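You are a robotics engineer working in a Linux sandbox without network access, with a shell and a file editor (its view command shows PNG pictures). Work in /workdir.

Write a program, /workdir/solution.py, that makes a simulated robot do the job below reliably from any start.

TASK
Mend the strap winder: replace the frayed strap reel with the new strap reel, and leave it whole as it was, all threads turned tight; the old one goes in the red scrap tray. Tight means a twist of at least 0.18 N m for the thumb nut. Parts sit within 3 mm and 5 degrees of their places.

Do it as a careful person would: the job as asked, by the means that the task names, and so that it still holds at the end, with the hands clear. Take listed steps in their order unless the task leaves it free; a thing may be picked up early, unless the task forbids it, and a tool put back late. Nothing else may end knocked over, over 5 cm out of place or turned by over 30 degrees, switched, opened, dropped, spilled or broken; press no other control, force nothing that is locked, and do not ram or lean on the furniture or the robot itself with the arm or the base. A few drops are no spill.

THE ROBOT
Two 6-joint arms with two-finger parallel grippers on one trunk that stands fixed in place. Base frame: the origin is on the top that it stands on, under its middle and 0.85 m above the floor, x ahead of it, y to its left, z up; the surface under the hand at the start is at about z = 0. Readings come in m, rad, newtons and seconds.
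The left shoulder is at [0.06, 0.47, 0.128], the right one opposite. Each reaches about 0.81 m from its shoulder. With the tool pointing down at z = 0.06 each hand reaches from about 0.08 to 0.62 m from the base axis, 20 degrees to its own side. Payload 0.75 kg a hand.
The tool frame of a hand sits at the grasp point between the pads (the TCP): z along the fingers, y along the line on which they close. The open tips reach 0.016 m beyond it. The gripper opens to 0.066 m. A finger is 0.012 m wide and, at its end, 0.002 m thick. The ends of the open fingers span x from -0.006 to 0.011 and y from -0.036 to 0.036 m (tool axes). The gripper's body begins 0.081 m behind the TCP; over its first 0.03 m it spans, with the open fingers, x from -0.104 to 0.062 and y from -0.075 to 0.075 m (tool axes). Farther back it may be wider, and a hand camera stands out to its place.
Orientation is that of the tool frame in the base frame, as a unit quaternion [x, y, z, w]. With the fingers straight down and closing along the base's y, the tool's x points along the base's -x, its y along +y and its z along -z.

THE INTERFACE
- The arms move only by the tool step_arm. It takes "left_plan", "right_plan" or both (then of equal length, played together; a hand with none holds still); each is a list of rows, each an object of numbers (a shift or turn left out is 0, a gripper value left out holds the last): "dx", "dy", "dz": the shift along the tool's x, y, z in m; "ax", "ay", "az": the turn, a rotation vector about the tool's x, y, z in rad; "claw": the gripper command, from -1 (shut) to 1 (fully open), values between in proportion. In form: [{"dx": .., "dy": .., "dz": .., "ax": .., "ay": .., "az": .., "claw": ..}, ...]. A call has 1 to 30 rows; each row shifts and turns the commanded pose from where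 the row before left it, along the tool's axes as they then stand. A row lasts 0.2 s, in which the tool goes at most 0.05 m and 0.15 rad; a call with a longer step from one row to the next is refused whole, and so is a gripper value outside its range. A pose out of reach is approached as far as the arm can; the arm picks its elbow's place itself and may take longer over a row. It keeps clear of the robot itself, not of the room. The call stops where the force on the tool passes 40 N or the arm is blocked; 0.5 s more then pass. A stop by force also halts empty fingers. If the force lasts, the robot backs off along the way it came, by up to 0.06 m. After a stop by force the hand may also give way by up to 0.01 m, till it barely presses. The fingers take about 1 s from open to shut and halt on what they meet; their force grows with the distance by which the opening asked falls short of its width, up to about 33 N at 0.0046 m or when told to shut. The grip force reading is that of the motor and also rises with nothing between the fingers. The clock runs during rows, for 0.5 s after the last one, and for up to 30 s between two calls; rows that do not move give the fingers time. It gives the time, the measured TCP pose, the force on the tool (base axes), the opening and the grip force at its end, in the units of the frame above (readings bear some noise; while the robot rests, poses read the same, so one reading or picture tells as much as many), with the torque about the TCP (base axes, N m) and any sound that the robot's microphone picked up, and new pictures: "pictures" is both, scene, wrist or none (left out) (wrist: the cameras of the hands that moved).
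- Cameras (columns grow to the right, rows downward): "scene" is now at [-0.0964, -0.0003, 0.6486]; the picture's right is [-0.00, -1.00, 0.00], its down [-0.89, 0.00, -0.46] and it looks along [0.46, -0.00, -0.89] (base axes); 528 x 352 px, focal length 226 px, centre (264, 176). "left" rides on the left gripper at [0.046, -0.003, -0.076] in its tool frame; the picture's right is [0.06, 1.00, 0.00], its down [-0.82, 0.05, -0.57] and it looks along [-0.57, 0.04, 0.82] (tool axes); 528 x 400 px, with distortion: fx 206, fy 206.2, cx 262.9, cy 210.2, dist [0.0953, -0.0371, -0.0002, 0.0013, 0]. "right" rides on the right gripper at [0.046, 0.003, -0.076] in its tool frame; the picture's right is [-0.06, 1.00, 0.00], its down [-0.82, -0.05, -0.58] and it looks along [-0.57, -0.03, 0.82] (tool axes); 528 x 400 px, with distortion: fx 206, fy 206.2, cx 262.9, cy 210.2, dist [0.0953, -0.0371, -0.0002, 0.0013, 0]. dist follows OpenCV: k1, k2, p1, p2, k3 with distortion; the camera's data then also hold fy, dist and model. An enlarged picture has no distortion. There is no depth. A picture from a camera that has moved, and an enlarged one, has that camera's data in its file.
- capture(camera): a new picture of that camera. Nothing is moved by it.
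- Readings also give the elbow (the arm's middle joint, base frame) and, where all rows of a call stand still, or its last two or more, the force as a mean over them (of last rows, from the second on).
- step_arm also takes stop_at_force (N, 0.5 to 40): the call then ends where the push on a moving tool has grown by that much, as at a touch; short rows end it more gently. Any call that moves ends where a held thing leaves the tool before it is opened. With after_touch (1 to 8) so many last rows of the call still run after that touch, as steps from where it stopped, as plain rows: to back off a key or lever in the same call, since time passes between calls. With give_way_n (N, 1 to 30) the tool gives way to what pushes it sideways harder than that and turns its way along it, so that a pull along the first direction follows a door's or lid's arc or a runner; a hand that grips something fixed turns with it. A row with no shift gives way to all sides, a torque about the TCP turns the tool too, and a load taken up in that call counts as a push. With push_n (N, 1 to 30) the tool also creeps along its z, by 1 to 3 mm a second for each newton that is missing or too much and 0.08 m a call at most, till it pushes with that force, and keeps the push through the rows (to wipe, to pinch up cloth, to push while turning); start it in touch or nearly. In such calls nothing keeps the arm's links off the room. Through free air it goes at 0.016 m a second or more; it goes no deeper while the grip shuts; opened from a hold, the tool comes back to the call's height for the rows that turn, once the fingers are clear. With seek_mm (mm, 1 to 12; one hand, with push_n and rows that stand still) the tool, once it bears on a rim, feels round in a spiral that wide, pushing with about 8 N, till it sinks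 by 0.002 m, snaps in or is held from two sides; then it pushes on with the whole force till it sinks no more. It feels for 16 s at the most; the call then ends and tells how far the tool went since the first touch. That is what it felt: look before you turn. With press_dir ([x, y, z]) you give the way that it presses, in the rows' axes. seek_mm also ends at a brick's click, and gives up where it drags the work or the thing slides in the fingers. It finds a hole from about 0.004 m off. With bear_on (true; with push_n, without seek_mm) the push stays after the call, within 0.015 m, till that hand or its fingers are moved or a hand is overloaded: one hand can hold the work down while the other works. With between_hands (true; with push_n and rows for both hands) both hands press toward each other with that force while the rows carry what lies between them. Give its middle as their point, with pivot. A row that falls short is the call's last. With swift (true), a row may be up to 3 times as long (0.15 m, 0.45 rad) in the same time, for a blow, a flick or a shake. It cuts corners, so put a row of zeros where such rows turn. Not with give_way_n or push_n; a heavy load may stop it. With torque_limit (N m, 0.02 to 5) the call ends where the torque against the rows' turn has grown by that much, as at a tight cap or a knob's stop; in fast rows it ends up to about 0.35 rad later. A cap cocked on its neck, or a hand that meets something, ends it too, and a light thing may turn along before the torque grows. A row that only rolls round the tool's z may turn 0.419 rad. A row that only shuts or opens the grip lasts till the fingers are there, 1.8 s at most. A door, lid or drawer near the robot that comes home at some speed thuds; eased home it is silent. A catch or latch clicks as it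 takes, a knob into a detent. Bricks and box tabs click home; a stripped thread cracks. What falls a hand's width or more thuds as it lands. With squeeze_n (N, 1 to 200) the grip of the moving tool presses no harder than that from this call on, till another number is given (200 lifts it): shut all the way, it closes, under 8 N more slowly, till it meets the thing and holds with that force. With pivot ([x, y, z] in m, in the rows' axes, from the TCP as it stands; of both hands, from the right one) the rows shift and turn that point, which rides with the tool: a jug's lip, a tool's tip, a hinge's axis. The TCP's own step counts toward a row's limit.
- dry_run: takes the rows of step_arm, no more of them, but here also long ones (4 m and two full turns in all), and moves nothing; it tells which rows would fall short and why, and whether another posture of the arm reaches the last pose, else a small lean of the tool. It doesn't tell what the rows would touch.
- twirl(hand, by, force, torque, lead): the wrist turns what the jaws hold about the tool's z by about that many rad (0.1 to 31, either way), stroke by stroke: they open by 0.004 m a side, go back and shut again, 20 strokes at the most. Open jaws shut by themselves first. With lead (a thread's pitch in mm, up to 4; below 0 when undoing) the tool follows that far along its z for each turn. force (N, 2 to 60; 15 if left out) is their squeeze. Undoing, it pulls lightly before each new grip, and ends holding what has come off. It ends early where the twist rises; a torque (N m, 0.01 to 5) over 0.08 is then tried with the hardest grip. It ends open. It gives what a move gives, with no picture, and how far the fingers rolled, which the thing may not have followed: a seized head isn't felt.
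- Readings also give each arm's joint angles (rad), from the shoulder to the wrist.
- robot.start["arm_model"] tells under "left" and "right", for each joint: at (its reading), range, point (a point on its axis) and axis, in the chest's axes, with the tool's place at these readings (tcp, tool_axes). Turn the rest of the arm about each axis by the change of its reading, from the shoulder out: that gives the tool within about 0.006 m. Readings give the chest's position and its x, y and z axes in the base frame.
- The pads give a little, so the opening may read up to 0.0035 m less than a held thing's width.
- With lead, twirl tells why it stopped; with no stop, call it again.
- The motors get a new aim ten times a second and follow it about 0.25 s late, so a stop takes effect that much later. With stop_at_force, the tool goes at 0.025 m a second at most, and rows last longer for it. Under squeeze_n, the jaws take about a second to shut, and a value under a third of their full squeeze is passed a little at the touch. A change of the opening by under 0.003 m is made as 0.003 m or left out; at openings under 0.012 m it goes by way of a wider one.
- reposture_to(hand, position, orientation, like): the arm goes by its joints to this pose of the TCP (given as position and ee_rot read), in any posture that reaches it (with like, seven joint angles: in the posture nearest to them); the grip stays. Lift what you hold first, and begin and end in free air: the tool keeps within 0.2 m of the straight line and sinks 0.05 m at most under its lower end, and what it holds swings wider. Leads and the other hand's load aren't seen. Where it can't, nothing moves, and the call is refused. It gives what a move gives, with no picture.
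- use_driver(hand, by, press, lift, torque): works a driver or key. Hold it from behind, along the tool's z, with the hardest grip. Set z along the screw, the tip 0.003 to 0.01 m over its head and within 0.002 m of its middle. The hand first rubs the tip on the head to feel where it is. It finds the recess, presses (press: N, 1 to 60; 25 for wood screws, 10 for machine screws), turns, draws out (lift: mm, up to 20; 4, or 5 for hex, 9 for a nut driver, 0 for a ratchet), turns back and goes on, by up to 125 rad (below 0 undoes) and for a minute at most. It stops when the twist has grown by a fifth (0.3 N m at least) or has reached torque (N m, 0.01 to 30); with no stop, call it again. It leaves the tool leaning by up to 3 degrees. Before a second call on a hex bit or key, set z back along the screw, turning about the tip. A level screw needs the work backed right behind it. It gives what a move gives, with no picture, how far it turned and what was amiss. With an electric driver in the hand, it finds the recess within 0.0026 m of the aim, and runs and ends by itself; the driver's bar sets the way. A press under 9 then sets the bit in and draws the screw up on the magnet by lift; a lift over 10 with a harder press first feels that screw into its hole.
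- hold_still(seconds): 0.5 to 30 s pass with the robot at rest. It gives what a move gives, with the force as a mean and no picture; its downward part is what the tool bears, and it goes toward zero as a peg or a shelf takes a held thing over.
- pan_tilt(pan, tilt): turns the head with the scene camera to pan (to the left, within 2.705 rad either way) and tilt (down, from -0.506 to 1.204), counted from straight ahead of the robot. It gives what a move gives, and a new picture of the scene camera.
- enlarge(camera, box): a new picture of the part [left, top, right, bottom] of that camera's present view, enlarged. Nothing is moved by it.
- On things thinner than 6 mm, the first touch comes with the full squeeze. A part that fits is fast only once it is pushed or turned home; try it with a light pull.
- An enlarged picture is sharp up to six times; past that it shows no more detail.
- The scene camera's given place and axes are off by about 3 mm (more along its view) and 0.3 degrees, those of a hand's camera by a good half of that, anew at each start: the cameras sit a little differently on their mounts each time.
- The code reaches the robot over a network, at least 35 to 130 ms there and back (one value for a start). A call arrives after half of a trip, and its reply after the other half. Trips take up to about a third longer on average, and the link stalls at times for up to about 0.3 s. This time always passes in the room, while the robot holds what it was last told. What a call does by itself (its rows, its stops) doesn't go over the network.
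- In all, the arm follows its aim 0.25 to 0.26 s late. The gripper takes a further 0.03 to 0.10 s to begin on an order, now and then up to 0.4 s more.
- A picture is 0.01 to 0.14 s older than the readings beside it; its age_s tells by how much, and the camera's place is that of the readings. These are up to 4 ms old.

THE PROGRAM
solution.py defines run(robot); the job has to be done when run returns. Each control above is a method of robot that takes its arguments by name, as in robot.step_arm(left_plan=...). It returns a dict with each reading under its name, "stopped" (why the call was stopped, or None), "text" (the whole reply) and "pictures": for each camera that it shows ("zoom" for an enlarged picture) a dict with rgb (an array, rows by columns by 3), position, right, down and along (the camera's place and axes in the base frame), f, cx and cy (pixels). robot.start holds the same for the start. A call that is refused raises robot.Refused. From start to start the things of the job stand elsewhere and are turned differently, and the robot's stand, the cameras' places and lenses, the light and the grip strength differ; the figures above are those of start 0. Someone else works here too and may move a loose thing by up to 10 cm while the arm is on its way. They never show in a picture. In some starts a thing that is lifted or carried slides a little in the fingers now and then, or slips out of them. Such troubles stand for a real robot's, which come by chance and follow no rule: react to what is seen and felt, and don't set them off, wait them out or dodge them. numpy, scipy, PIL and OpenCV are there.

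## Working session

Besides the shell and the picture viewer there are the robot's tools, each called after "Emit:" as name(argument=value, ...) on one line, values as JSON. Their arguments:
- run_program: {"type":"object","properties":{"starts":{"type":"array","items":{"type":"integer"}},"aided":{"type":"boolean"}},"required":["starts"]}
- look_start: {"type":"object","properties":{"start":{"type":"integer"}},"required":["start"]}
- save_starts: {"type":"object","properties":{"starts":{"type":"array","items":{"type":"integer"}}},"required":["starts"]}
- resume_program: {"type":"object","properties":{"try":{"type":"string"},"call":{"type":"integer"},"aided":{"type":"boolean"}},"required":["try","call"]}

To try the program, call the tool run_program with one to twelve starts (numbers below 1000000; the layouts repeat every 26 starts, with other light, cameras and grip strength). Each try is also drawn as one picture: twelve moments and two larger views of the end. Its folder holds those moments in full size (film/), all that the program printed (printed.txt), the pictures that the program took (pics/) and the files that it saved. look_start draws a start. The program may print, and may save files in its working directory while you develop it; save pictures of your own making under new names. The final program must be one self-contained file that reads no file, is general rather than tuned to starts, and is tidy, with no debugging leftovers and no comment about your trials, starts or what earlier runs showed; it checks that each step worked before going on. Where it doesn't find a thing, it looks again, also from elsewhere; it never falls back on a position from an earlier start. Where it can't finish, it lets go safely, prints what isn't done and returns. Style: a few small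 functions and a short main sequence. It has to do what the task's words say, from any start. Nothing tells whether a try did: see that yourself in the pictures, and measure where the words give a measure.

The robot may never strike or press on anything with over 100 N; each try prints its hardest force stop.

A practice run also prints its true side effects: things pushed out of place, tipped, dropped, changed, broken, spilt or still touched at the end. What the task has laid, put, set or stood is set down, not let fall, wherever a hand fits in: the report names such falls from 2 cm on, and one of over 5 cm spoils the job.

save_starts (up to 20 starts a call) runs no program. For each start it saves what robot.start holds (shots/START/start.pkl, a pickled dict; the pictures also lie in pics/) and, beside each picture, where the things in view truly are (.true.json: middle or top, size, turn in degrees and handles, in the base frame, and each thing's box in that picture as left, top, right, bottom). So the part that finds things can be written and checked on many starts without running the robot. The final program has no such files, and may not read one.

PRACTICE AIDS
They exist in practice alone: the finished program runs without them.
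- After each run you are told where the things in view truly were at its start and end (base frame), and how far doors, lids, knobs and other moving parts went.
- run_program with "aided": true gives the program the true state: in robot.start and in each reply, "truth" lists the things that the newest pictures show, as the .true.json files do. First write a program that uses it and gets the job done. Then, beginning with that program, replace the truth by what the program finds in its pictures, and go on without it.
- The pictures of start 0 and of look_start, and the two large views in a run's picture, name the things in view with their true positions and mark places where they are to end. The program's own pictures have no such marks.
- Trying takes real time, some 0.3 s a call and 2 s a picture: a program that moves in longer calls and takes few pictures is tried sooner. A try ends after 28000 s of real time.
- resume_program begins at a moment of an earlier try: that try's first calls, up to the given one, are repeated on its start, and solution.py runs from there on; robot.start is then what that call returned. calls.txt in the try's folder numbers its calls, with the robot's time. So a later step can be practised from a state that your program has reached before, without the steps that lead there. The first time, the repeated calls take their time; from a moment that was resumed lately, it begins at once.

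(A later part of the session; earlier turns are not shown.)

```bash
cd /workdir && ls && wc -l src/*.py && cat src/3job.py
```

```text
dbg.py
devlog.py
e1.py
e10.py
e11.py
e12.py
e13.py
e14.py
e15.py
e16.py
e17.py
e2.py
e3.py
e4.py
e5.py
e6.py
e7.py
e8.py
e9.py
ed.py
final.py
kin0.py
m.py
mk.sh
mkres.py
pics
raw.py
res.py
res.sh
runs
sc.py
sc2.py
shots
sm.sh
solution.py
src
src_021
src_028
src_029
st1.py
st2.py
st3.py
start0
t1.py
t10.py
t11.py
t12.py
t13.py
t14.py
t15.py
t16.py
t17.py
t18.py
t19.py
t2.py
t20.py
t21.py
t22.py
t23.py
t24.py
t25.py
t26.py
t27.py
t28.py
t29.py
t3.py
t30.py
t31.py
t32.py
t33.py
t34.py
t35.py
t4.py
t5.py
t6.py
t7.py
t8.py
t9.py
tr.sh
v
vis0.py
vt.py
xlib.py
   53 src/0head.py
  238 src/1vision.py
  123 src/1wshapes.py
  212 src/2arm.py
  645 src/3job.py
 1271 total


# ---------------------------------------------------------------- the bench

TRAVEL, HIGH = 0.137, 0.2       # heights of the TCP at which a load, and a reel held by its rim, clear the stud
FLATTEST = 0.75                 # rad that the fingers must slope down for the hand to clear the bench
WORK_AREA = np.array([0.32, -0.1, BOARD_TOP]), (0.2, 0.42, 0.0), 0.0    # a region: middle, half sizes, tilt
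JIGGLES = (0.0, 0.002, 0.003, 0.004, 0.002)    # circles that a part feels round where it catches
STROKE = 5.7                    # rad that the wrist rolls in a full stroke
TIGHT, SURELY_TIGHT = 0.30, 0.24    # N m that the nut is to get, and the least that counts; 0.18 is asked


class Bench:
    """The robot and what it knows of the things."""

    def __init__(self, robot):
        self.robot, self.left, self.right = robot, Hand(robot, 'left'), Hand(robot, 'right')
        askew, lobes, reel = (0, -4, 4), (0, -10, 10), dict(room=(0.047, 0.047), width=0.031, seat=0.004, slant=0.62)
        self.winder = Thing('winder', [Posture(CLOSED_CASE, askew, True)], (0.07, 0.089), -0.019)
        self.tray = Thing('scrap tray', [Posture(TRAY, askew, True)], (0.063, 0.07))
        self.cover = Thing('cover', [Posture(COVER, askew, True, 0.0165)], (0.056, 0.075), -0.019, 0.043, 0.036, 0.62)
        self.old_reel = Thing('frayed reel', [Rolling(OLD_REEL, grip=0.028)], **reel)
        self.new_reel = Thing('new reel', [Rolling(NEW_REEL, grip=0.028)], **reel)
        self.nut = Thing('thumb nut', [Posture(OVERTURNED_NUT, lobes, False, 0.009, 0.11),
                                       Posture(NUT, lobes, False, 0.009, 0.06),
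                                       Posture(LYING_NUT, range(-90, 90, 15), True, 0.016, 0.15)],
                         (0.025, 0.05), width=0.0325, seat=0.058)
        self.overview = None

    def seat(self, part):
        return self.winder.position + UP * part.seat

    @property
    def things(self):
        return [self.winder, self.tray, self.new_reel, self.old_reel, self.cover, self.nut]

    def on_winder(self, part):
        return flat_distance(part.position, self.winder.position) < 0.01

    def heading(self, hand, position):
        """The yaw that keeps the gripper's long side away from what stands around the board."""
        if hand is self.left:
            return self.winder.axes @ yawed(np.pi)
        near_end = ((position - self.winder.position) @ self.winder.axes)[1] < BOARD[0, 1] + 0.045
        return self.winder.axes @ yawed(np.pi / 2 if near_end else 0.0)


def rise(hand):
    position, axes = at_height(hand.position, TRAVEL), level(hand.axes @ DOWN) @ DOWN
    for _ in range(3):
        if hand.position[2] < TRAVEL - 0.006:
            hand.move(position, axes, 0.012)


def travel(hand, position, axes, height=TRAVEL):
    rise(hand)
    hand.move(at_height(position, height), axes)


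def rest(bench, hand):
    position = np.array([0.2, 0.35 if hand is bench.left else -0.35, 0.25])
    if flat_distance(hand.position, position) > 0.03:
        travel(hand, position, yawed(np.pi if hand is bench.left else 0.0) @ DOWN, position[2])


# ---------------------------------------------------------------- finding

def scene_view(bench, centre, spans):
    corners = bench.overview.project(centre + (np.array(spans) + 0.07) * np.array(list(product((-1, 1), (-1, 1), (0, 1)))))
    size = bench.overview.rgb.shape[1::-1]
    box = np.clip([corners.min(0), corners.max(0)], 0, size).astype(int).ravel().tolist()
    return View(bench.robot.enlarge(camera='scene', box=box)['pictures']['zoom'])


def lookouts(bench, hand, centre, spans):
    """Views of a region: from the head, again with the hands out of the way, then from a hand."""
    yield scene_view(bench, centre, spans)
    rest(bench, bench.left)
    rest(bench, bench.right)
    yield scene_view(bench, centre, spans)
    for aside in (0.0, -0.08, 0.08):
        travel(hand, np.array([0.3, (0.2 if hand is bench.left else -0.2) + aside]), DOWN, 0.3)
        yield hand.view(hand.picture())


def without_reels(bench, thing, view):
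    """Leaves out the other loose reels, which might be mistaken for the thing."""
    for reel in (bench.old_reel, bench.new_reel):
        if reel is not thing and reel.position is not None and not bench.on_winder(reel):
            view.hide(reel.bulk(reel.position, reel.axes))
    return view


def find(bench, hand, thing, *regions):
    """Looks for a thing in these regions, then lying flat anywhere."""
    step = 0.008 if thing.room[0] > 0.05 else 0.004
    for centre, spans, tilt in regions + (WORK_AREA,):
        for view in lookouts(bench, hand, centre, spans):
            if thing.seek(without_reels(bench, thing, view), centre, level(thing.axes), spans, step, tilt, wide=True):
                return
    raise Trouble(f'the {thing.name} was not found')


def look_down(bench, hand, part):
    """Looks from above for a part near where it is thought to be, at any height and tilt."""
    hand.open()
    travel(hand, part.position, bench.heading(hand, part.position) @ DOWN, HIGH)
    view, centre = without_reels(bench, part, hand.view(hand.picture())), at_height(part.position, 0.035)
    return part.seek(view, centre, level(part.axes), (0.05, 0.05, 0.035), 0.006, part.slant, wide=True)


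def find_again(bench, hand, part):
    """Looks for a part that fell or was moved: first below the hand, then farther off."""
    if not look_down(bench, hand, part):
        find(bench, hand, part, (at_height(part.position, 0.035), (0.15, 0.15, 0.035), part.slant))


def align(hand, landmark, picture, span=0.005):
    """Corrects the hand by where its camera sees the landmark."""
    match = landmark.posture.search(hand.view(picture), landmark.position, landmark.axes, (span, span, span / 2), span / 4, 2 * span)
    if match:
        hand.correct(match, landmark)
    return bool(match)


def sight(bench, hand, thing, span):
    """Looks for a thing within span of where it is thought to be."""
    picture = hand.picture()
    if hand is bench.right and thing is not bench.cover and flat_distance(hand.position, bench.winder.position) < 0.02:
        align(hand, bench.winder, picture)
    return thing.seek(hand.view(picture), thing.position, thing.axes, (span, span, min(span, 0.011)), 0.0025, 0.02)


def inspect(hand, picture):
    """Sees how the load sits in the fingers."""
    position, axes = hand.load_pose
    match = hand.load.posture.search(hand.view(picture, hide_load=False), position, axes, [0.008] * 3, 0.002, 0.03)
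    if match:
        hand.hold(hand.load, match.position, hand.load.facing(axes, match.axes))
    return bool(match)


def calibrate(bench, hand):
    """Brings a hand over its landmark and learns its error there."""
    landmark = bench.winder if hand is bench.right else bench.tray
    for height in (0.16, 0.18, 0.17):
        axes = bench.heading(hand, landmark.position) @ DOWN
        travel(hand, landmark.position - [0.01, 0, 0], axes, height)
        if align(hand, landmark, hand.picture(), 0.03):
            travel(hand, landmark.position, axes)
            if align(hand, landmark, hand.picture(), 0.008):
                return
        find(bench, hand, landmark)
    raise Trouble(f'the {hand.side} hand did not see the {landmark.name}')


def survey(bench):
    for hand in (bench.left, bench.right):
        mounted = hand.find_mount()
        rest(bench, hand)
        if not mounted:
            hand.find_mount()
    bench.overview = View(bench.robot.pan_tilt(pan=0.0, tilt=1.05)['pictures']['scene'])
    for hand, thing in ((bench.right, bench.winder), (bench.right, bench.new_reel), (bench.left, bench.tray)):
        find(bench, hand, thing)
    for part in (bench.nut, bench.cover, bench.old_reel):
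        part.position, part.axes = bench.seat(part), bench.winder.axes
    calibrate(bench, bench.right)


# ---------------------------------------------------------------- where to put parts aside

def free_spot(bench, part, taken, hands):
    """The free place nearest the winder that the hands reach, fairly on the board or well off it."""
    winder = bench.winder
    local = grid(np.zeros(3), (0.26, 0.26, 0.0), 0.005)
    spots = winder.position + local @ winder.axes.T
    cost = np.linalg.norm(local, axis=1)
    for thing, position in taken:
        apart = np.abs((spots - position) @ winder.axes + [0, part.middle - thing.middle, 0])[:, :2]
        cost += 50 * np.maximum(0.012 - (apart - part.room - thing.room).max(1), 0)
    for hand in hands:
        reach = hand.reach(spots)
        cost += 20 * np.maximum(np.maximum(0.24 - reach, reach - 0.55), 0) + 2 * np.maximum(reach - 0.49, 0)
    middle = local[:, :2] + [0, part.middle]
    on_board = np.minimum(middle - BOARD[0], BOARD[1] - middle).min(1) > 0.022
    off_board = middle[:, 0] + part.room[0] + 0.01 < BOARD[0, 0]
    best = np.argmin(np.where(on_board | off_board, cost, np.inf))
    return at_height(spots[best], BOARD_TOP if on_board[best] else 0.0)


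def parking_spot(bench, hand, shared):
    """A place for the load that leaves room for the parts that have yet to come off."""
    things, both = bench.things, [bench.right, bench.left]
    to_come = [part for part in things[things.index(bench.old_reel):things.index(hand.load)] if bench.on_winder(part)]
    taken = [(thing, thing.position) for thing in things if thing not in to_come + [hand.load]]
    for part in to_come:
        taken.append((part, free_spot(bench, part, taken, both if part is bench.old_reel else [hand])))
    return free_spot(bench, hand.load, taken, both if shared else [hand])


# ---------------------------------------------------------------- handling

def grip_position(part, axes):
    """Where the TCP goes: the handle is taken near the fingertips, in the middle of the pads."""
    return part.position + part.axes[:, 2] * part.posture.grip - axes @ [0.0025, 0.0, 0.012]


def look_closely(bench, hand, part, axes):
    hand.move(grip_position(part, axes) - 0.024 * axes[:, 2], axes, 0.015)
    return sight(bench, hand, part, 0.008)


def grasp(bench, hand, part, heading, lean=0.0):
    """Takes a part that lies just below the hand; tells whether the fingers hold it."""
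    def tool():
        return part.facing(heading, part.axes) @ turn([0.0, lean, 0.0]) @ DOWN

    hand.open(part.width + 0.022)
    if look_closely(bench, hand, part, tool()) and hand.settle(grip_position(part, tool()), tool()):
        hand.shut()
        if abs(hand.gap - part.width) < 0.003:
            hand.hold(part, part.position, part.facing(heading, part.axes))
            return True
        hand.open(part.width + 0.022)
    return False


def pick(bench, hand, part):
    for _ in range(6):
        if part.lost:
            find_again(bench, hand, part)
        if hand.reach(part.position) > 0.6:
            raise OutOfReach
        if part.tumbled:
            set_upright(bench, hand, part)
            continue
        heading = bench.heading(hand, part.position)
        travel(hand, part.position, level(part.facing(heading, part.axes)) @ DOWN)
        part.lost = not sight(bench, hand, part, 0.035)
        if not part.lost and grasp(bench, hand, part, heading):
            return
    raise Trouble(f'the {part.name} could not be gripped')


def carry(hand, position, axes):
    """Brings the load over a position; tells whether it was then seen in the fingers."""
    rise(hand)
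    travel(hand, *hand.carrying(position, axes))
    return inspect(hand, hand.picture())


def descend(hand, position, axes):
    """Takes the load down to this pose in steady steps, unless something holds it up."""
    for _ in range(12):
        height = max(hand.load_pose[0][2] - 0.012, position[2])
        hand.move(*hand.carrying(at_height(position, height), axes), 0.003)
        if height == position[2] or hand.load_pose[0][2] > height + 0.006:
            return


def lower(hand, position, axes, jiggle=0.0):
    """Lowers the load toward this pose until something bears it; tells how far above the pose that is."""
    descend(hand, position + UP * 0.002, axes)
    hand.touch(jiggle)
    return hand.load_pose[0][2] - position[2]


def let_go(hand):
    part = hand.load
    part.position, part.axes = hand.load_pose
    hand.open(part.width + 0.02)


def set_down(hand, spot, axes):
    hand.move(*hand.carrying(spot + UP * 0.04, axes), 0.012)
    if not any(lower(hand, spot, axes) < 0.006 for _ in range(2)):
        raise Trouble(f'something is in the way of the {hand.load.name}')
    let_go(hand)


def put_at(hand, spot, axes):
    carry(hand, spot, axes)
    set_down(hand, spot, axes)
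    rise(hand)


def put_aside(bench, hand, shared=False):
    spot = parking_spot(bench, hand, shared)
    put_at(hand, spot, bench.heading(hand, spot))


def pass_on(bench, hand):
    """Lays the load where the other hand reaches it too."""
    put_aside(bench, hand, shared=True)
    rest(bench, hand)


def put_in_tray(bench, hand):
    tray, reel = bench.tray, hand.load
    carry(hand, tray.position, bench.heading(hand, tray.position))
    if not sight(bench, hand, tray, 0.02):
        find(bench, hand, tray)
        raise Trouble('the scrap tray was not where it had been')
    set_down(hand, tray.position + UP * TRAY_FLOOR, bench.heading(hand, tray.position))
    rise(hand)
    seen = sight(bench, hand, tray, 0.02) and sight(bench, hand, reel, 0.012)
    if not seen or flat_distance(reel.position, tray.position) > 0.025:
        raise Trouble(f'the {reel.name} does not lie in the scrap tray')


def slip_over_stud(bench, hand):
    """Brings the load's bore over the stud's tip, by sight and by touch."""
    tip, axes = bench.winder.position + UP * STUD_TIP, bench.winder.axes
    for _ in range(3 if carry(hand, tip, axes) else 0):
        hand.move(*hand.carrying(tip + UP * 0.03, axes), 0.008)
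        descend(hand, tip + UP * 0.006, axes)
        picture = hand.picture()
        inspect(hand, picture)
        if hand.load is bench.nut:         # the larger parts hide too much of the winder
            align(hand, bench.winder, picture)
        for _ in range(3):
            if flat_distance(hand.load_pose[0], tip) > 0.0007:
                hand.nudge(tip - hand.load_pose[0])
        for jiggle in JIGGLES:
            hand.touch(jiggle)
            if hand.load_pose[0][2] < tip[2] - 0.0035:
                break
        if hand.load_pose[0][2] < tip[2] - 0.0035 and flat_distance(hand.load_pose[0], tip) < 0.005:
            return
    name = hand.load.name
    put_aside(bench, hand)
    raise Trouble(f'the {name} did not go over the stud and needs a new grip')


def confirm_seated(bench, hand, part):
    seen = look_closely(bench, hand, part, bench.winder.axes @ DOWN)
    if not (seen and bench.on_winder(part) and part.position[2] < bench.seat(part)[2] + 0.0025):
        raise Trouble(f'the {part.name} is not on its seat')


def fit(bench, hand):
    """Slides the load down the stud to its seat, jiggling it where it catches."""
    part = hand.load
    slip_over_stud(bench, hand)
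    for jiggle in JIGGLES * 2:
        if lower(hand, bench.seat(part), bench.winder.axes, jiggle) < 0.002:
            break
    let_go(hand)
    confirm_seated(bench, hand, part)


def transfer(bench, hand, part, put):
    """Picks a part up and puts it somewhere; after a mishap it starts afresh."""
    for _ in range(6):
        try:
            if hand.load is not part:
                pick(bench, hand, part)
            return put(bench, hand)
        except OutOfReach:
            other = bench.left if hand is bench.right else bench.right
            if other.reach(part.position) > 0.6:
                break
            rest(bench, hand)
            calibrate(bench, other)
            transfer(bench, other, part, pass_on)
        except Trouble as trouble:
            print(f'Trouble: {trouble}.')
    raise Trouble(f'the {part.name} could not be put in its place')


# ---------------------------------------------------------------- a reel that has tumbled

def unit(vector):
    return vector / np.linalg.norm(vector)


def sloping(way, slope):
    """Tool axes that point down this slope along a level direction, with the y finger uppermost."""
    way = unit(at_height(way, 0.0))
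    return np.c_[np.cross(UP, way), UP, way] @ turn([slope, 0.0, 0.0])


def flat_approaches(hand, position):
    """Tool axes for getting at a place with sloping fingers; straight from the shoulder the wrist would lock."""
    return [sloping(yawed(angle) @ (position - hand.chain.points[0]), FLATTEST) for angle in (0.4, -0.4, 0.9, -0.9)]


def roomiest(bench, hand, reel, position, choices):
    """The tool axes that keep the hand clearest of the other things, the trunk and the limits of its joints."""
    def merit(axes):
        lane = position - np.outer([0.08, 0.14, 0.2], axes[:, 2])
        gaps = [(np.abs((lane - thing.position) @ bench.winder.axes - [0, thing.middle, 0])[:, :2] - thing.room).max(1)
                for thing in bench.things if thing is not reel] + [np.hypot(*lane.T[:2]) - 0.13]
        leeway = hand.leeway(position - 0.06 * axes[:, 2], axes)
        return np.minimum(np.min(gaps, 0), 0.04).sum() + 0.5 * min(leeway, 0.3) + 0.01 * axes[0, 2]

    return max(choices, key=merit)


def rim_position(reel, axes):
    """Where the TCP goes to have a finger on either side of the rim, and how much flatter than they the reel lies."""
    face = reel.axes[:, 2] * np.sign(reel.axes[2, 2])
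    downhill, flatter = unit(axes[:, 2] - face * (axes[:, 2] @ face)), np.arcsin(abs(axes[:, 2] @ face))
    rim = reel.position + 0.012 * reel.axes[:, 2] - 0.045 * downhill
    return rim + axes @ [0.0, 0.026 * flatter * np.sign(axes[:, 1] @ face), 0.003], flatter


def pinch_rim(bench, hand, reel):
    """Takes the reel by its faces; one that lies on its hub is first tipped up by the lower finger."""
    face = reel.axes[:, 2] * np.sign(reel.axes[2, 2])
    choices = flat_approaches(hand, reel.position) if face[2] > 0.96 else [sloping(face, max(np.arccos(face[2]), FLATTEST))]
    axes = roomiest(bench, hand, reel, reel.position, choices + [choice @ yawed(np.pi) for choice in choices])
    position, flatter = rim_position(reel, axes)
    hand.open(0.046 + 0.02 * flatter)
    for back in (0.1, 0.05, 0.03):
        hand.move(position - back * axes[:, 2], axes, 0.012)
        if reel.seek(hand.view(hand.picture()), reel.position, reel.axes, [0.012] * 3, 0.002, 0.1):
            position = rim_position(reel, axes)[0]
    if hand.settle(position, axes):
        hand.move(position + flatter * (0.02 * unit(at_height(axes[:, 2], 0.0)) + 0.045 * UP), axes, 0.005)
        hand.shut()
        if abs(hand.gap - 0.02) < 0.004:
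            held = axes @ turn([-np.pi / 2 * np.sign(reel.axes[:, 2] @ axes[:, 1]), 0.0, 0.0])
            hand.hold(reel, hand.position + 0.042 * axes[:, 2] - 0.012 * held[:, 2], held)
    return hand.load is reel


def lay_down(bench, hand):
    """Rests the far rim of the pinched reel on a free place, with its hub on the upper side, and lets it sink."""
    reel, spot, hub_up = hand.load, parking_spot(bench, hand, shared=False), yawed(np.pi * (hand.load_turn[1, 2] < 0))
    try:
        hand.move(at_height(hand.position, HIGH), hand.axes, 0.012)
        travel(hand, spot, level(hand.axes @ DOWN) @ DOWN, HIGH)
        axes = roomiest(bench, hand, reel, spot + UP * 0.04, [choice @ hub_up for choice in flat_approaches(hand, spot)])
        for height in (HIGH, 0.09):
            hand.move(spot + UP * height, axes, 0.012)
    finally:
        if hand.load:
            hand.touch()
            let_go(hand)
    reel.position, reel.axes = spot, np.eye(3)


def set_upright(bench, hand, reel):
    if look_down(bench, hand, reel) and reel.tumbled:
        if pinch_rim(bench, hand, reel):
            lay_down(bench, hand)
        else:
            hand.open()
        hand.move(hand.position - 0.04 * hand.axes[:, 2], hand.axes, 0.008)
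        hand.move(at_height(hand.position, HIGH), hand.axes)
    reel.lost = True


# ---------------------------------------------------------------- the nut

def centre_on_nut(bench):
    axes = level(bench.right.axes @ DOWN) @ DOWN
    bench.right.settle(grip_position(bench.nut, axes), axes)


def open_round_nut(bench, roll):
    """Brings the open fingers round the nut on its stud, with the wrist rolled to this angle."""
    hand = bench.right
    if flat_distance(hand.position, bench.nut.position) > 0.006:
        centre_on_nut(bench)
    hand.roll(roll - hand.angles[5])
    centre_on_nut(bench)


def grip_nut(bench, squeeze):
    hand, nut, roll = bench.right, bench.nut, bench.right.angles[5]
    for _ in range(3):
        hand.shut(squeeze)
        if abs(hand.gap - nut.width) < 0.003:
            return
        hand.open()
        calibrate(bench, hand)
        if not (sight(bench, hand, nut, 0.012) and bench.on_winder(nut)):
            break
        open_round_nut(bench, roll)
    raise Trouble('the thumb nut could not be gripped on its stud')


def stroke(bench, angle, squeeze, **options):
    """One stroke of the wrist, below 0 undoing; the nut is followed along its thread. Tells whether it was stopped."""
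    hand, nut = bench.right, bench.nut
    open_round_nut(bench, -angle / 2)
    grip_nut(bench, squeeze)
    start = hand.angles[5]
    hand.roll(angle, **options)
    stopped = bool(hand.stopped)
    hand.open(nut.width + 0.018)
    seat = bench.seat(nut)[2]
    nut.position[2] = np.clip(nut.position[2] - PITCH * (hand.angles[5] - start) / (2 * np.pi), seat, seat + THREAD)
    return stopped


def pull_off(bench):
    """Lifts the nut a little, and keeps it if the winder stays behind."""
    hand, nut = bench.right, bench.nut
    pick(bench, hand, nut)
    if bench.on_winder(nut):
        position, axes = hand.position, hand.axes
        for lift in (0.006, 0.012):
            hand.move(position + UP * lift, axes, 0.003)
        if not (align(hand, bench.winder, hand.picture()) and hand.load_pose[0][2] > bench.seat(nut)[2] + THREAD + 0.003):
            hand.move(hand.position - UP * 0.006, axes, 0.003)
            hand.open(nut.width + 0.018)


def unscrew(bench):
    """Turns the nut back until a light pull takes it off the stud."""
    hand, nut = bench.right, bench.nut
    hand.open(nut.width + 0.018)
    for strokes in (7, 2, 2, 2):
        for _ in range(0 if nut.lost else strokes):
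            stroke(bench, -STROKE, 200)
        if attempt(bench, pull_off) and hand.load:
            return
    raise Trouble('the thumb nut did not come off its thread')


def feel_twist(hand):
    hand.roll(0.03)
    return hand.twist


def tighten(bench):
    """Turns the nut on in small steps until it is tight; gives the most twist that it took."""
    hand = bench.right
    open_round_nut(bench, 0.0)
    friction = np.mean([feel_twist(hand) for _ in range(5)][1:])
    grip_nut(bench, 200)
    twists, most = [], 0.0
    while len(twists) < 25 and most < TIGHT:
        twists.append(feel_twist(hand) - friction)
        most = max(most, sum(twists[-2:]) / 2)
    hand.open(bench.nut.width + 0.018)
    return most


def tip_over(bench, hand):
    """Gives the fallen nut a quarter turn: it is taken with the fingers leaning one way, and set down the other way."""
    nut, heading = bench.nut, bench.winder.axes @ yawed(-0.55)
    spot = bench.winder.position + bench.winder.axes @ [-0.08, -0.19, 0.0]
    put_at(hand, spot, heading)
    if grasp(bench, hand, nut, heading, lean=0.44):
        tipped = heading @ turn([0.0, -1.4, 0.0])
        set_down(hand, spot + UP * 0.017 - tipped[:, 2] * nut.posture.grip, tipped)
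        nut.position, nut.axes = spot, heading
        hand.move(hand.position - 0.04 * hand.axes[:, 2], hand.axes, 0.012)


def put_on_stud(bench, hand):
    nut = bench.nut
    for _ in range(6):
        if nut.posture.outline is NUT:
            slip_over_stud(bench, hand)
            let_go(hand)
            nut.position, nut.axes = bench.seat(nut) + UP * THREAD, bench.winder.axes
            return
        tip_over(bench, hand)
        pick(bench, hand, nut)
    raise Trouble('the thumb nut could not be set upright')


def run_down(bench):
    """Spins the nut most of the way down with a light grip, then turns it slowly until it bears, then tight."""
    stroke(bench, STROKE, 10, torque_limit=0.12, push_n=2)
    for _ in range(4):
        if stroke(bench, STROKE, 10, torque_limit=0.12):
            break
    for count in range(10):
        bears = stroke(bench, STROKE / 2, 200, pace=0.1, torque_limit=0.12)
        if (bears or count > 4) and tighten(bench) > SURELY_TIGHT:
            return confirm_seated(bench, bench.right, bench.nut)
    raise Trouble('the thumb nut did not get tight')


# ---------------------------------------------------------------- the job

def take_off_nut(bench):
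    unscrew(bench)
    transfer(bench, bench.right, bench.nut, put_aside)


def take_off_cover(bench):
    transfer(bench, bench.right, bench.cover, put_aside)
    bench.winder.posture.outline = OPEN_CASE


def scrap_old_reel(bench):
    transfer(bench, bench.right, bench.old_reel, pass_on)
    calibrate(bench, bench.left)
    transfer(bench, bench.left, bench.old_reel, put_in_tray)
    rest(bench, bench.left)


def fit_new_reel(bench):
    calibrate(bench, bench.right)
    transfer(bench, bench.right, bench.new_reel, fit)


def fit_cover(bench):
    transfer(bench, bench.right, bench.cover, fit)
    bench.winder.posture.outline = CLOSED_CASE


def fit_and_tighten_nut(bench):
    for _ in range(3):
        transfer(bench, bench.right, bench.nut, put_on_stud)
        if attempt(bench, run_down):
            return
        if sight(bench, bench.right, bench.nut, 0.012) and bench.on_winder(bench.nut):
            unscrew(bench)
    raise Trouble('the thumb nut did not get tight on its seat')


def withdraw(bench, hand):
    """Sets down whatever the hand still holds, and takes it clear."""
    if hand.load:
        attempt(bench, transfer, hand, hand.load, put_aside)
    hand.open(max(hand.gap, 0.05))
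    rest(bench, hand)


def attempt(bench, step, *more):
    try:
        step(bench, *more)
    except (Trouble, bench.robot.Refused) as trouble:
        print(f'Trouble: {trouble}.')
        return False
    return True


def run(robot):
    bench = Bench(robot)
    steps = [survey, take_off_nut, take_off_cover, scrap_old_reel, fit_new_reel, fit_cover, fit_and_tighten_nut]
    while steps and attempt(bench, steps[0]):
        steps.pop(0)
    for hand in (bench.right, bench.left):
        attempt(bench, withdraw, hand)
    print('Not done: ' + ', '.join(step.__name__.replace('_', ' ') for step in steps) if steps else 'The winder is mended.')
```

```bash
cd /workdir && cat src/0head.py src/2arm.py
```

```text
"""Mends the strap winder: takes off nut and cover, swaps the reel, and closes it tight again.

Things are found by matching their known outlines in the pictures. The same match against the
winder tells how far each hand truly is from where its motors read it.
"""
from itertools import product

import cv2
import numpy as np
from scipy.ndimage import gaussian_filter, map_coordinates
from scipy.optimize import least_squares
from scipy.spatial.transform import Rotation

UP = np.array([0.0, 0.0, 1.0])
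DOWN = np.diag([-1.0, 1.0, -1.0])      # tool axes with the fingers straight down


class Trouble(Exception):
    """A step that could not be done."""


class Slipped(Trouble):
    """The fingers have lost what they held."""


class OutOfReach(Trouble):
    """A part lies too far from the hand that needs it."""


def turn(vector):
    return Rotation.from_rotvec(vector).as_matrix()


def rotvec(matrix):
    return Rotation.from_matrix(matrix).as_rotvec()


def yawed(angle):
    return turn(UP * angle)


def level(axes):
    return yawed(np.arctan2(axes[1, 0] - axes[0, 1], axes[0, 0] + axes[1, 1]))


def at_height(point, z):
    return np.array([point[0], point[1], z])


def flat_distance(a, b):
    return float(np.hypot(a[0] - b[0], a[1] - b[1]))


# ---------------------------------------------------------------- moving

JOINTS = [0, 1, 3, 4, 5, 6]            # the readings also list a joint that never moves
SLACK = np.array([0.0042, 0.010, 0.007, 0.0015, 0.002, 0.004])   # rad by which friction holds each joint back
LEAST = np.array([0.002, 0.010, 0.004, 0.0, 0.0, 0.0])           # smaller steps are left to the wrist
UPPER_ARM = np.array([1.0, 1.0, 1.0, 0.0, 0.0, 0.0])
ROW_KEYS = ('dx', 'dy', 'dz', 'ax', 'ay', 'az')
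WIDE_OPEN = 0.066


class Chain:
    """The joints of one arm."""

    def __init__(self, start, side):
        model, chest = start['arm_model'][side], np.array(start['chest position'])
        self.rest, self.limits, self.axes = (np.array(model[key])[JOINTS] for key in ('at', 'range', 'axis'))
        self.limits[2, 0] = 0.26       # keep the elbow bent
        self.points = np.array(model['point'])[JOINTS] + chest
        self.tcp = np.array(model['tcp']) + chest
        self.tool = Rotation.from_matrix(np.transpose(model['tool_axes'])).as_matrix()

    def forward(self, angles):
        """Tool position, tool axes and Jacobian."""
        rot, shift, axes, points = np.eye(3), np.zeros(3), [], []
        for axis, point, step in zip(self.axes, self.points, turn(self.axes * (angles - self.rest)[:, None])):
            axes.append(rot @ axis)
            points.append(rot @ point + shift)
            shift = shift + rot @ (point - step @ point)
            rot = rot @ step
        tcp = rot @ self.tcp + shift
        return tcp, rot @ self.tool, np.vstack([np.cross(axes, tcp - np.array(points)).T, np.transpose(axes)])

    def solve(self, position, axes, angles, still):
        """Joint angles near the given ones for a tool pose, and its miss; where it must, the tool leans."""
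        weights = np.repeat([1.0, 0.03], 3)

        def errors(q):
            tcp, rot, _ = self.forward(q)
            return np.r_[np.r_[tcp - position, rotvec(rot @ axes.T)] * weights, 30 * still * (q - angles)]

        fit = least_squares(errors, np.clip(angles, *self.limits.T),
                            lambda q: np.vstack([self.forward(q)[2] * weights[:, None], 30 * np.diag(still)]),
                            self.limits.T, 'dogbox', gtol=1e-10, max_nfev=20)
        return fit.x, np.linalg.norm(fit.fun)

    def path(self, angles, shift, twist, count, still=np.zeros(6)):
        """Joint angles along a straight move, without the joints that it hardly needs."""
        tcp, rot, _ = self.forward(angles)
        path = [angles]
        for share in np.arange(1, count + 1) / count:
            reached, miss = self.solve(tcp + shift * share, turn(twist * share) @ rot, path[-1], still)
            if miss > 0.006 and not still.any():
                raise Trouble('a place is out of reach')
            path.append(reached)
        idle = np.abs(np.array(path) - angles).max(0) < LEAST
        return self.path(angles, shift, twist, count, 1.0 * idle) if idle.any() and not still.any() else path[1:]

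    def rows(self, path):
        poses = [self.forward(angles)[:2] for angles in path]
        return [dict(zip(ROW_KEYS, np.r_[r0.T @ (p1 - p0), rotvec(r0.T @ r1)].tolist()))
                for (p0, r0), (p1, r1) in zip(poses, poses[1:])]


class Hand:
    """One arm. Its poses are true ones: the readings plus the error last seen by its camera."""

    def __init__(self, robot, side):
        self.robot, self.side = robot, side
        self.chain = Chain(robot.start, side)
        self.offset, self.skew, self.mount = np.zeros(3), np.eye(3), np.zeros(3)
        self.load, self.load_gap, self.load_shift, self.load_turn = None, 0.0, np.zeros(3), DOWN
        self.take(robot.start)
        self.aim = self.angles.copy()

    def take(self, reply):
        self.read_position = np.array(reply[self.side + '_position'])
        self.read_axes = Rotation.from_quat(reply[self.side + '_ee_rot']).as_matrix()
        self.angles = np.array(reply[self.side + '_joint angles'])[JOINTS]
        self.gap, self.stopped = reply[self.side + '_finger_gap'], reply.get('stopped')
        self.twist = float(reply[self.side + '_moment'][2])

    @property
    def position(self):
        return self.read_position + self.offset

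    @property
    def axes(self):
        return self.skew @ self.read_axes

    @property
    def load_pose(self):
        return self.position + self.axes @ self.load_shift, self.axes @ self.load_turn

    def step(self, rows, **options):
        before = self.position
        self.take(self.robot.step_arm(**{self.side + '_plan': rows}, **options))
        if self.load and self.gap < self.load_gap - 0.005:
            part, self.load = self.load, None
            (position, part.axes), part.lost, way = self.load_pose, True, self.position - before
            part.position = position - way * 0.04 / max(np.linalg.norm(way), 0.04)     # the hand stops late
            raise Slipped(f'the {part.name} slipped out of the fingers')

    def route(self, position, axes, pace=0.025, still=np.zeros(6)):
        shift, twist = position - self.position, rotvec(axes @ self.axes.T)
        roll = twist @ self.chain.forward(self.angles)[2][3:, 5]
        if abs(roll) > 2 and abs(self.angles[5] + roll) > 2.9:
            twist *= 1 - 2 * np.pi / np.linalg.norm(twist)      # the wrist has to go the long way round
        count = int(np.clip(max(np.linalg.norm(shift) / pace, np.linalg.norm(twist) / 0.1), 1, 29) + 0.99)
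        return self.chain.path(self.angles, shift, self.skew.T @ twist, count, still)

    def leeway(self, position, axes):
        """How far the joints would be from their limits at this pose."""
        try:
            return np.abs(self.chain.limits.T - self.route(position, axes)[-1]).min()
        except Trouble:
            return -1.0

    def move(self, position, axes, *how, **options):
        """Goes along a straight line, with each joint's aim led ahead by what its friction takes."""
        before = stuck = self.angles
        lead, aims = self.aim - before, [self.aim]
        for angles in self.route(position, axes, *how, **options):
            moving = np.abs(angles - stuck) > 0.0007
            lead = np.where(moving, SLACK * np.sign(angles - stuck), np.clip(lead, -SLACK, SLACK))
            stuck = np.where(moving, angles, stuck)
            aims.append(angles + lead)
        try:
            self.step(self.chain.rows(aims) + [{}])
        finally:
            sliding = np.abs(self.angles - before) > SLACK / 2 + 0.002
            self.aim = self.angles + np.where(sliding, lead, np.clip(aims[-1] - self.angles, -SLACK, SLACK))
        if self.stopped:
            raise Trouble(f'the {self.side} hand met something on its way')

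    def touch(self, radius=0.0):
        """Creeps down until something bears the tool; the wrist may jiggle it round a circle meanwhile."""
        lead, phase = self.aim - self.angles, np.linspace(0, 2 * np.pi, 11)
        sideways = np.linalg.inv(self.chain.forward(self.angles)[2][:2, 3:5])
        circle = np.zeros((13, 6))
        circle[1:-1, 3:] = np.c_[np.c_[np.cos(phase), np.sin(phase)] @ sideways.T, 10 * np.sin(2 * phase)]
        self.step(self.chain.rows(self.angles + radius * circle), push_n=3, press_dir=(-self.read_axes[2]).tolist())
        self.aim = self.angles + lead

    def nudge(self, miss):
        """Shifts the tool sideways; over a few millimetres by the wrist alone, which has little friction."""
        miss = at_height(miss, 0.0)
        self.move(self.position + 0.85 * miss, self.axes, still=UPPER_ARM * (np.linalg.norm(miss) < 0.003))

    def settle(self, position, axes):
        """Corrects the tool until it is at this pose; tells whether it got there."""
        for attempt in range(5):
            miss = position - self.position
            if attempt and miss[2] < -0.009:
                break
            if not -0.0025 < miss[2] < 0.0035 or np.linalg.norm(rotvec(axes @ self.axes.T)) > 0.035:
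                self.move(position, axes, 0.006)
            elif flat_distance(position, self.position) > 0.0018:
                self.nudge(miss)
        return np.linalg.norm(position - self.position) < 0.0055

    def reach(self, positions):
        return np.linalg.norm((positions - self.chain.points[0])[..., :2], axis=-1)

    def hold(self, part, position, axes):
        self.load, self.load_gap = part, self.gap
        self.load_shift, self.load_turn = self.axes.T @ (position - self.position), self.axes.T @ axes

    def carrying(self, position, axes):
        """The tool's pose that brings the load to this pose."""
        tool = axes @ self.load_turn.T
        return position - tool @ self.load_shift, tool

    def roll(self, angle, pace=0.41, **options):
        count, lead = int(abs(angle) / pace) + 1, self.aim - self.angles
        self.step([{'az': float(angle / count)}] * count, **options)
        if 'push_n' in options:
            self.aim = self.angles + lead
        self.aim[5] = self.angles[5]

    def open(self, gap=WIDE_OPEN):
        self.load = None
        self.step([{'claw': min(2 * gap / WIDE_OPEN - 1, 1.0)}])

    def shut(self, squeeze=200):
        self.step([{'claw': -1.0}], squeeze_n=squeeze)

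    def picture(self):
        return self.robot.capture(camera=self.side)['pictures'][self.side]

    def view(self, picture, hide_load=True):
        """The picture from where the camera truly is, without the fingers."""
        view = View(picture)
        view.position = self.position + self.skew @ (view.position - self.read_position) + self.axes @ self.mount
        view.axes = self.skew @ view.axes
        for side in (1, -1):
            view.hide(self.position + ((FINGER + [0, self.gap / 2, 0]) * [1, side, 1]) @ self.axes.T)
        if self.load and hide_load:
            view.hide(self.load.bulk(*self.load_pose))
        return view

    def find_mount(self):
        """Tells from the open fingertips how the camera sits on its mount."""
        match = search(View(self.picture()), FINGERTIPS, self.read_position, self.read_axes, [0.005] * 3, 0.001)
        if match:
            self.mount = self.read_axes.T @ (self.read_position - match.position)
        return bool(match)

    def correct(self, match, landmark):
        """Takes the hand's error to be what makes the match fall on the landmark."""
        change = landmark.axes @ match.axes.T
        self.offset = landmark.position + change @ (self.position - match.position) - self.read_position
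        self.skew = change @ self.skew
```

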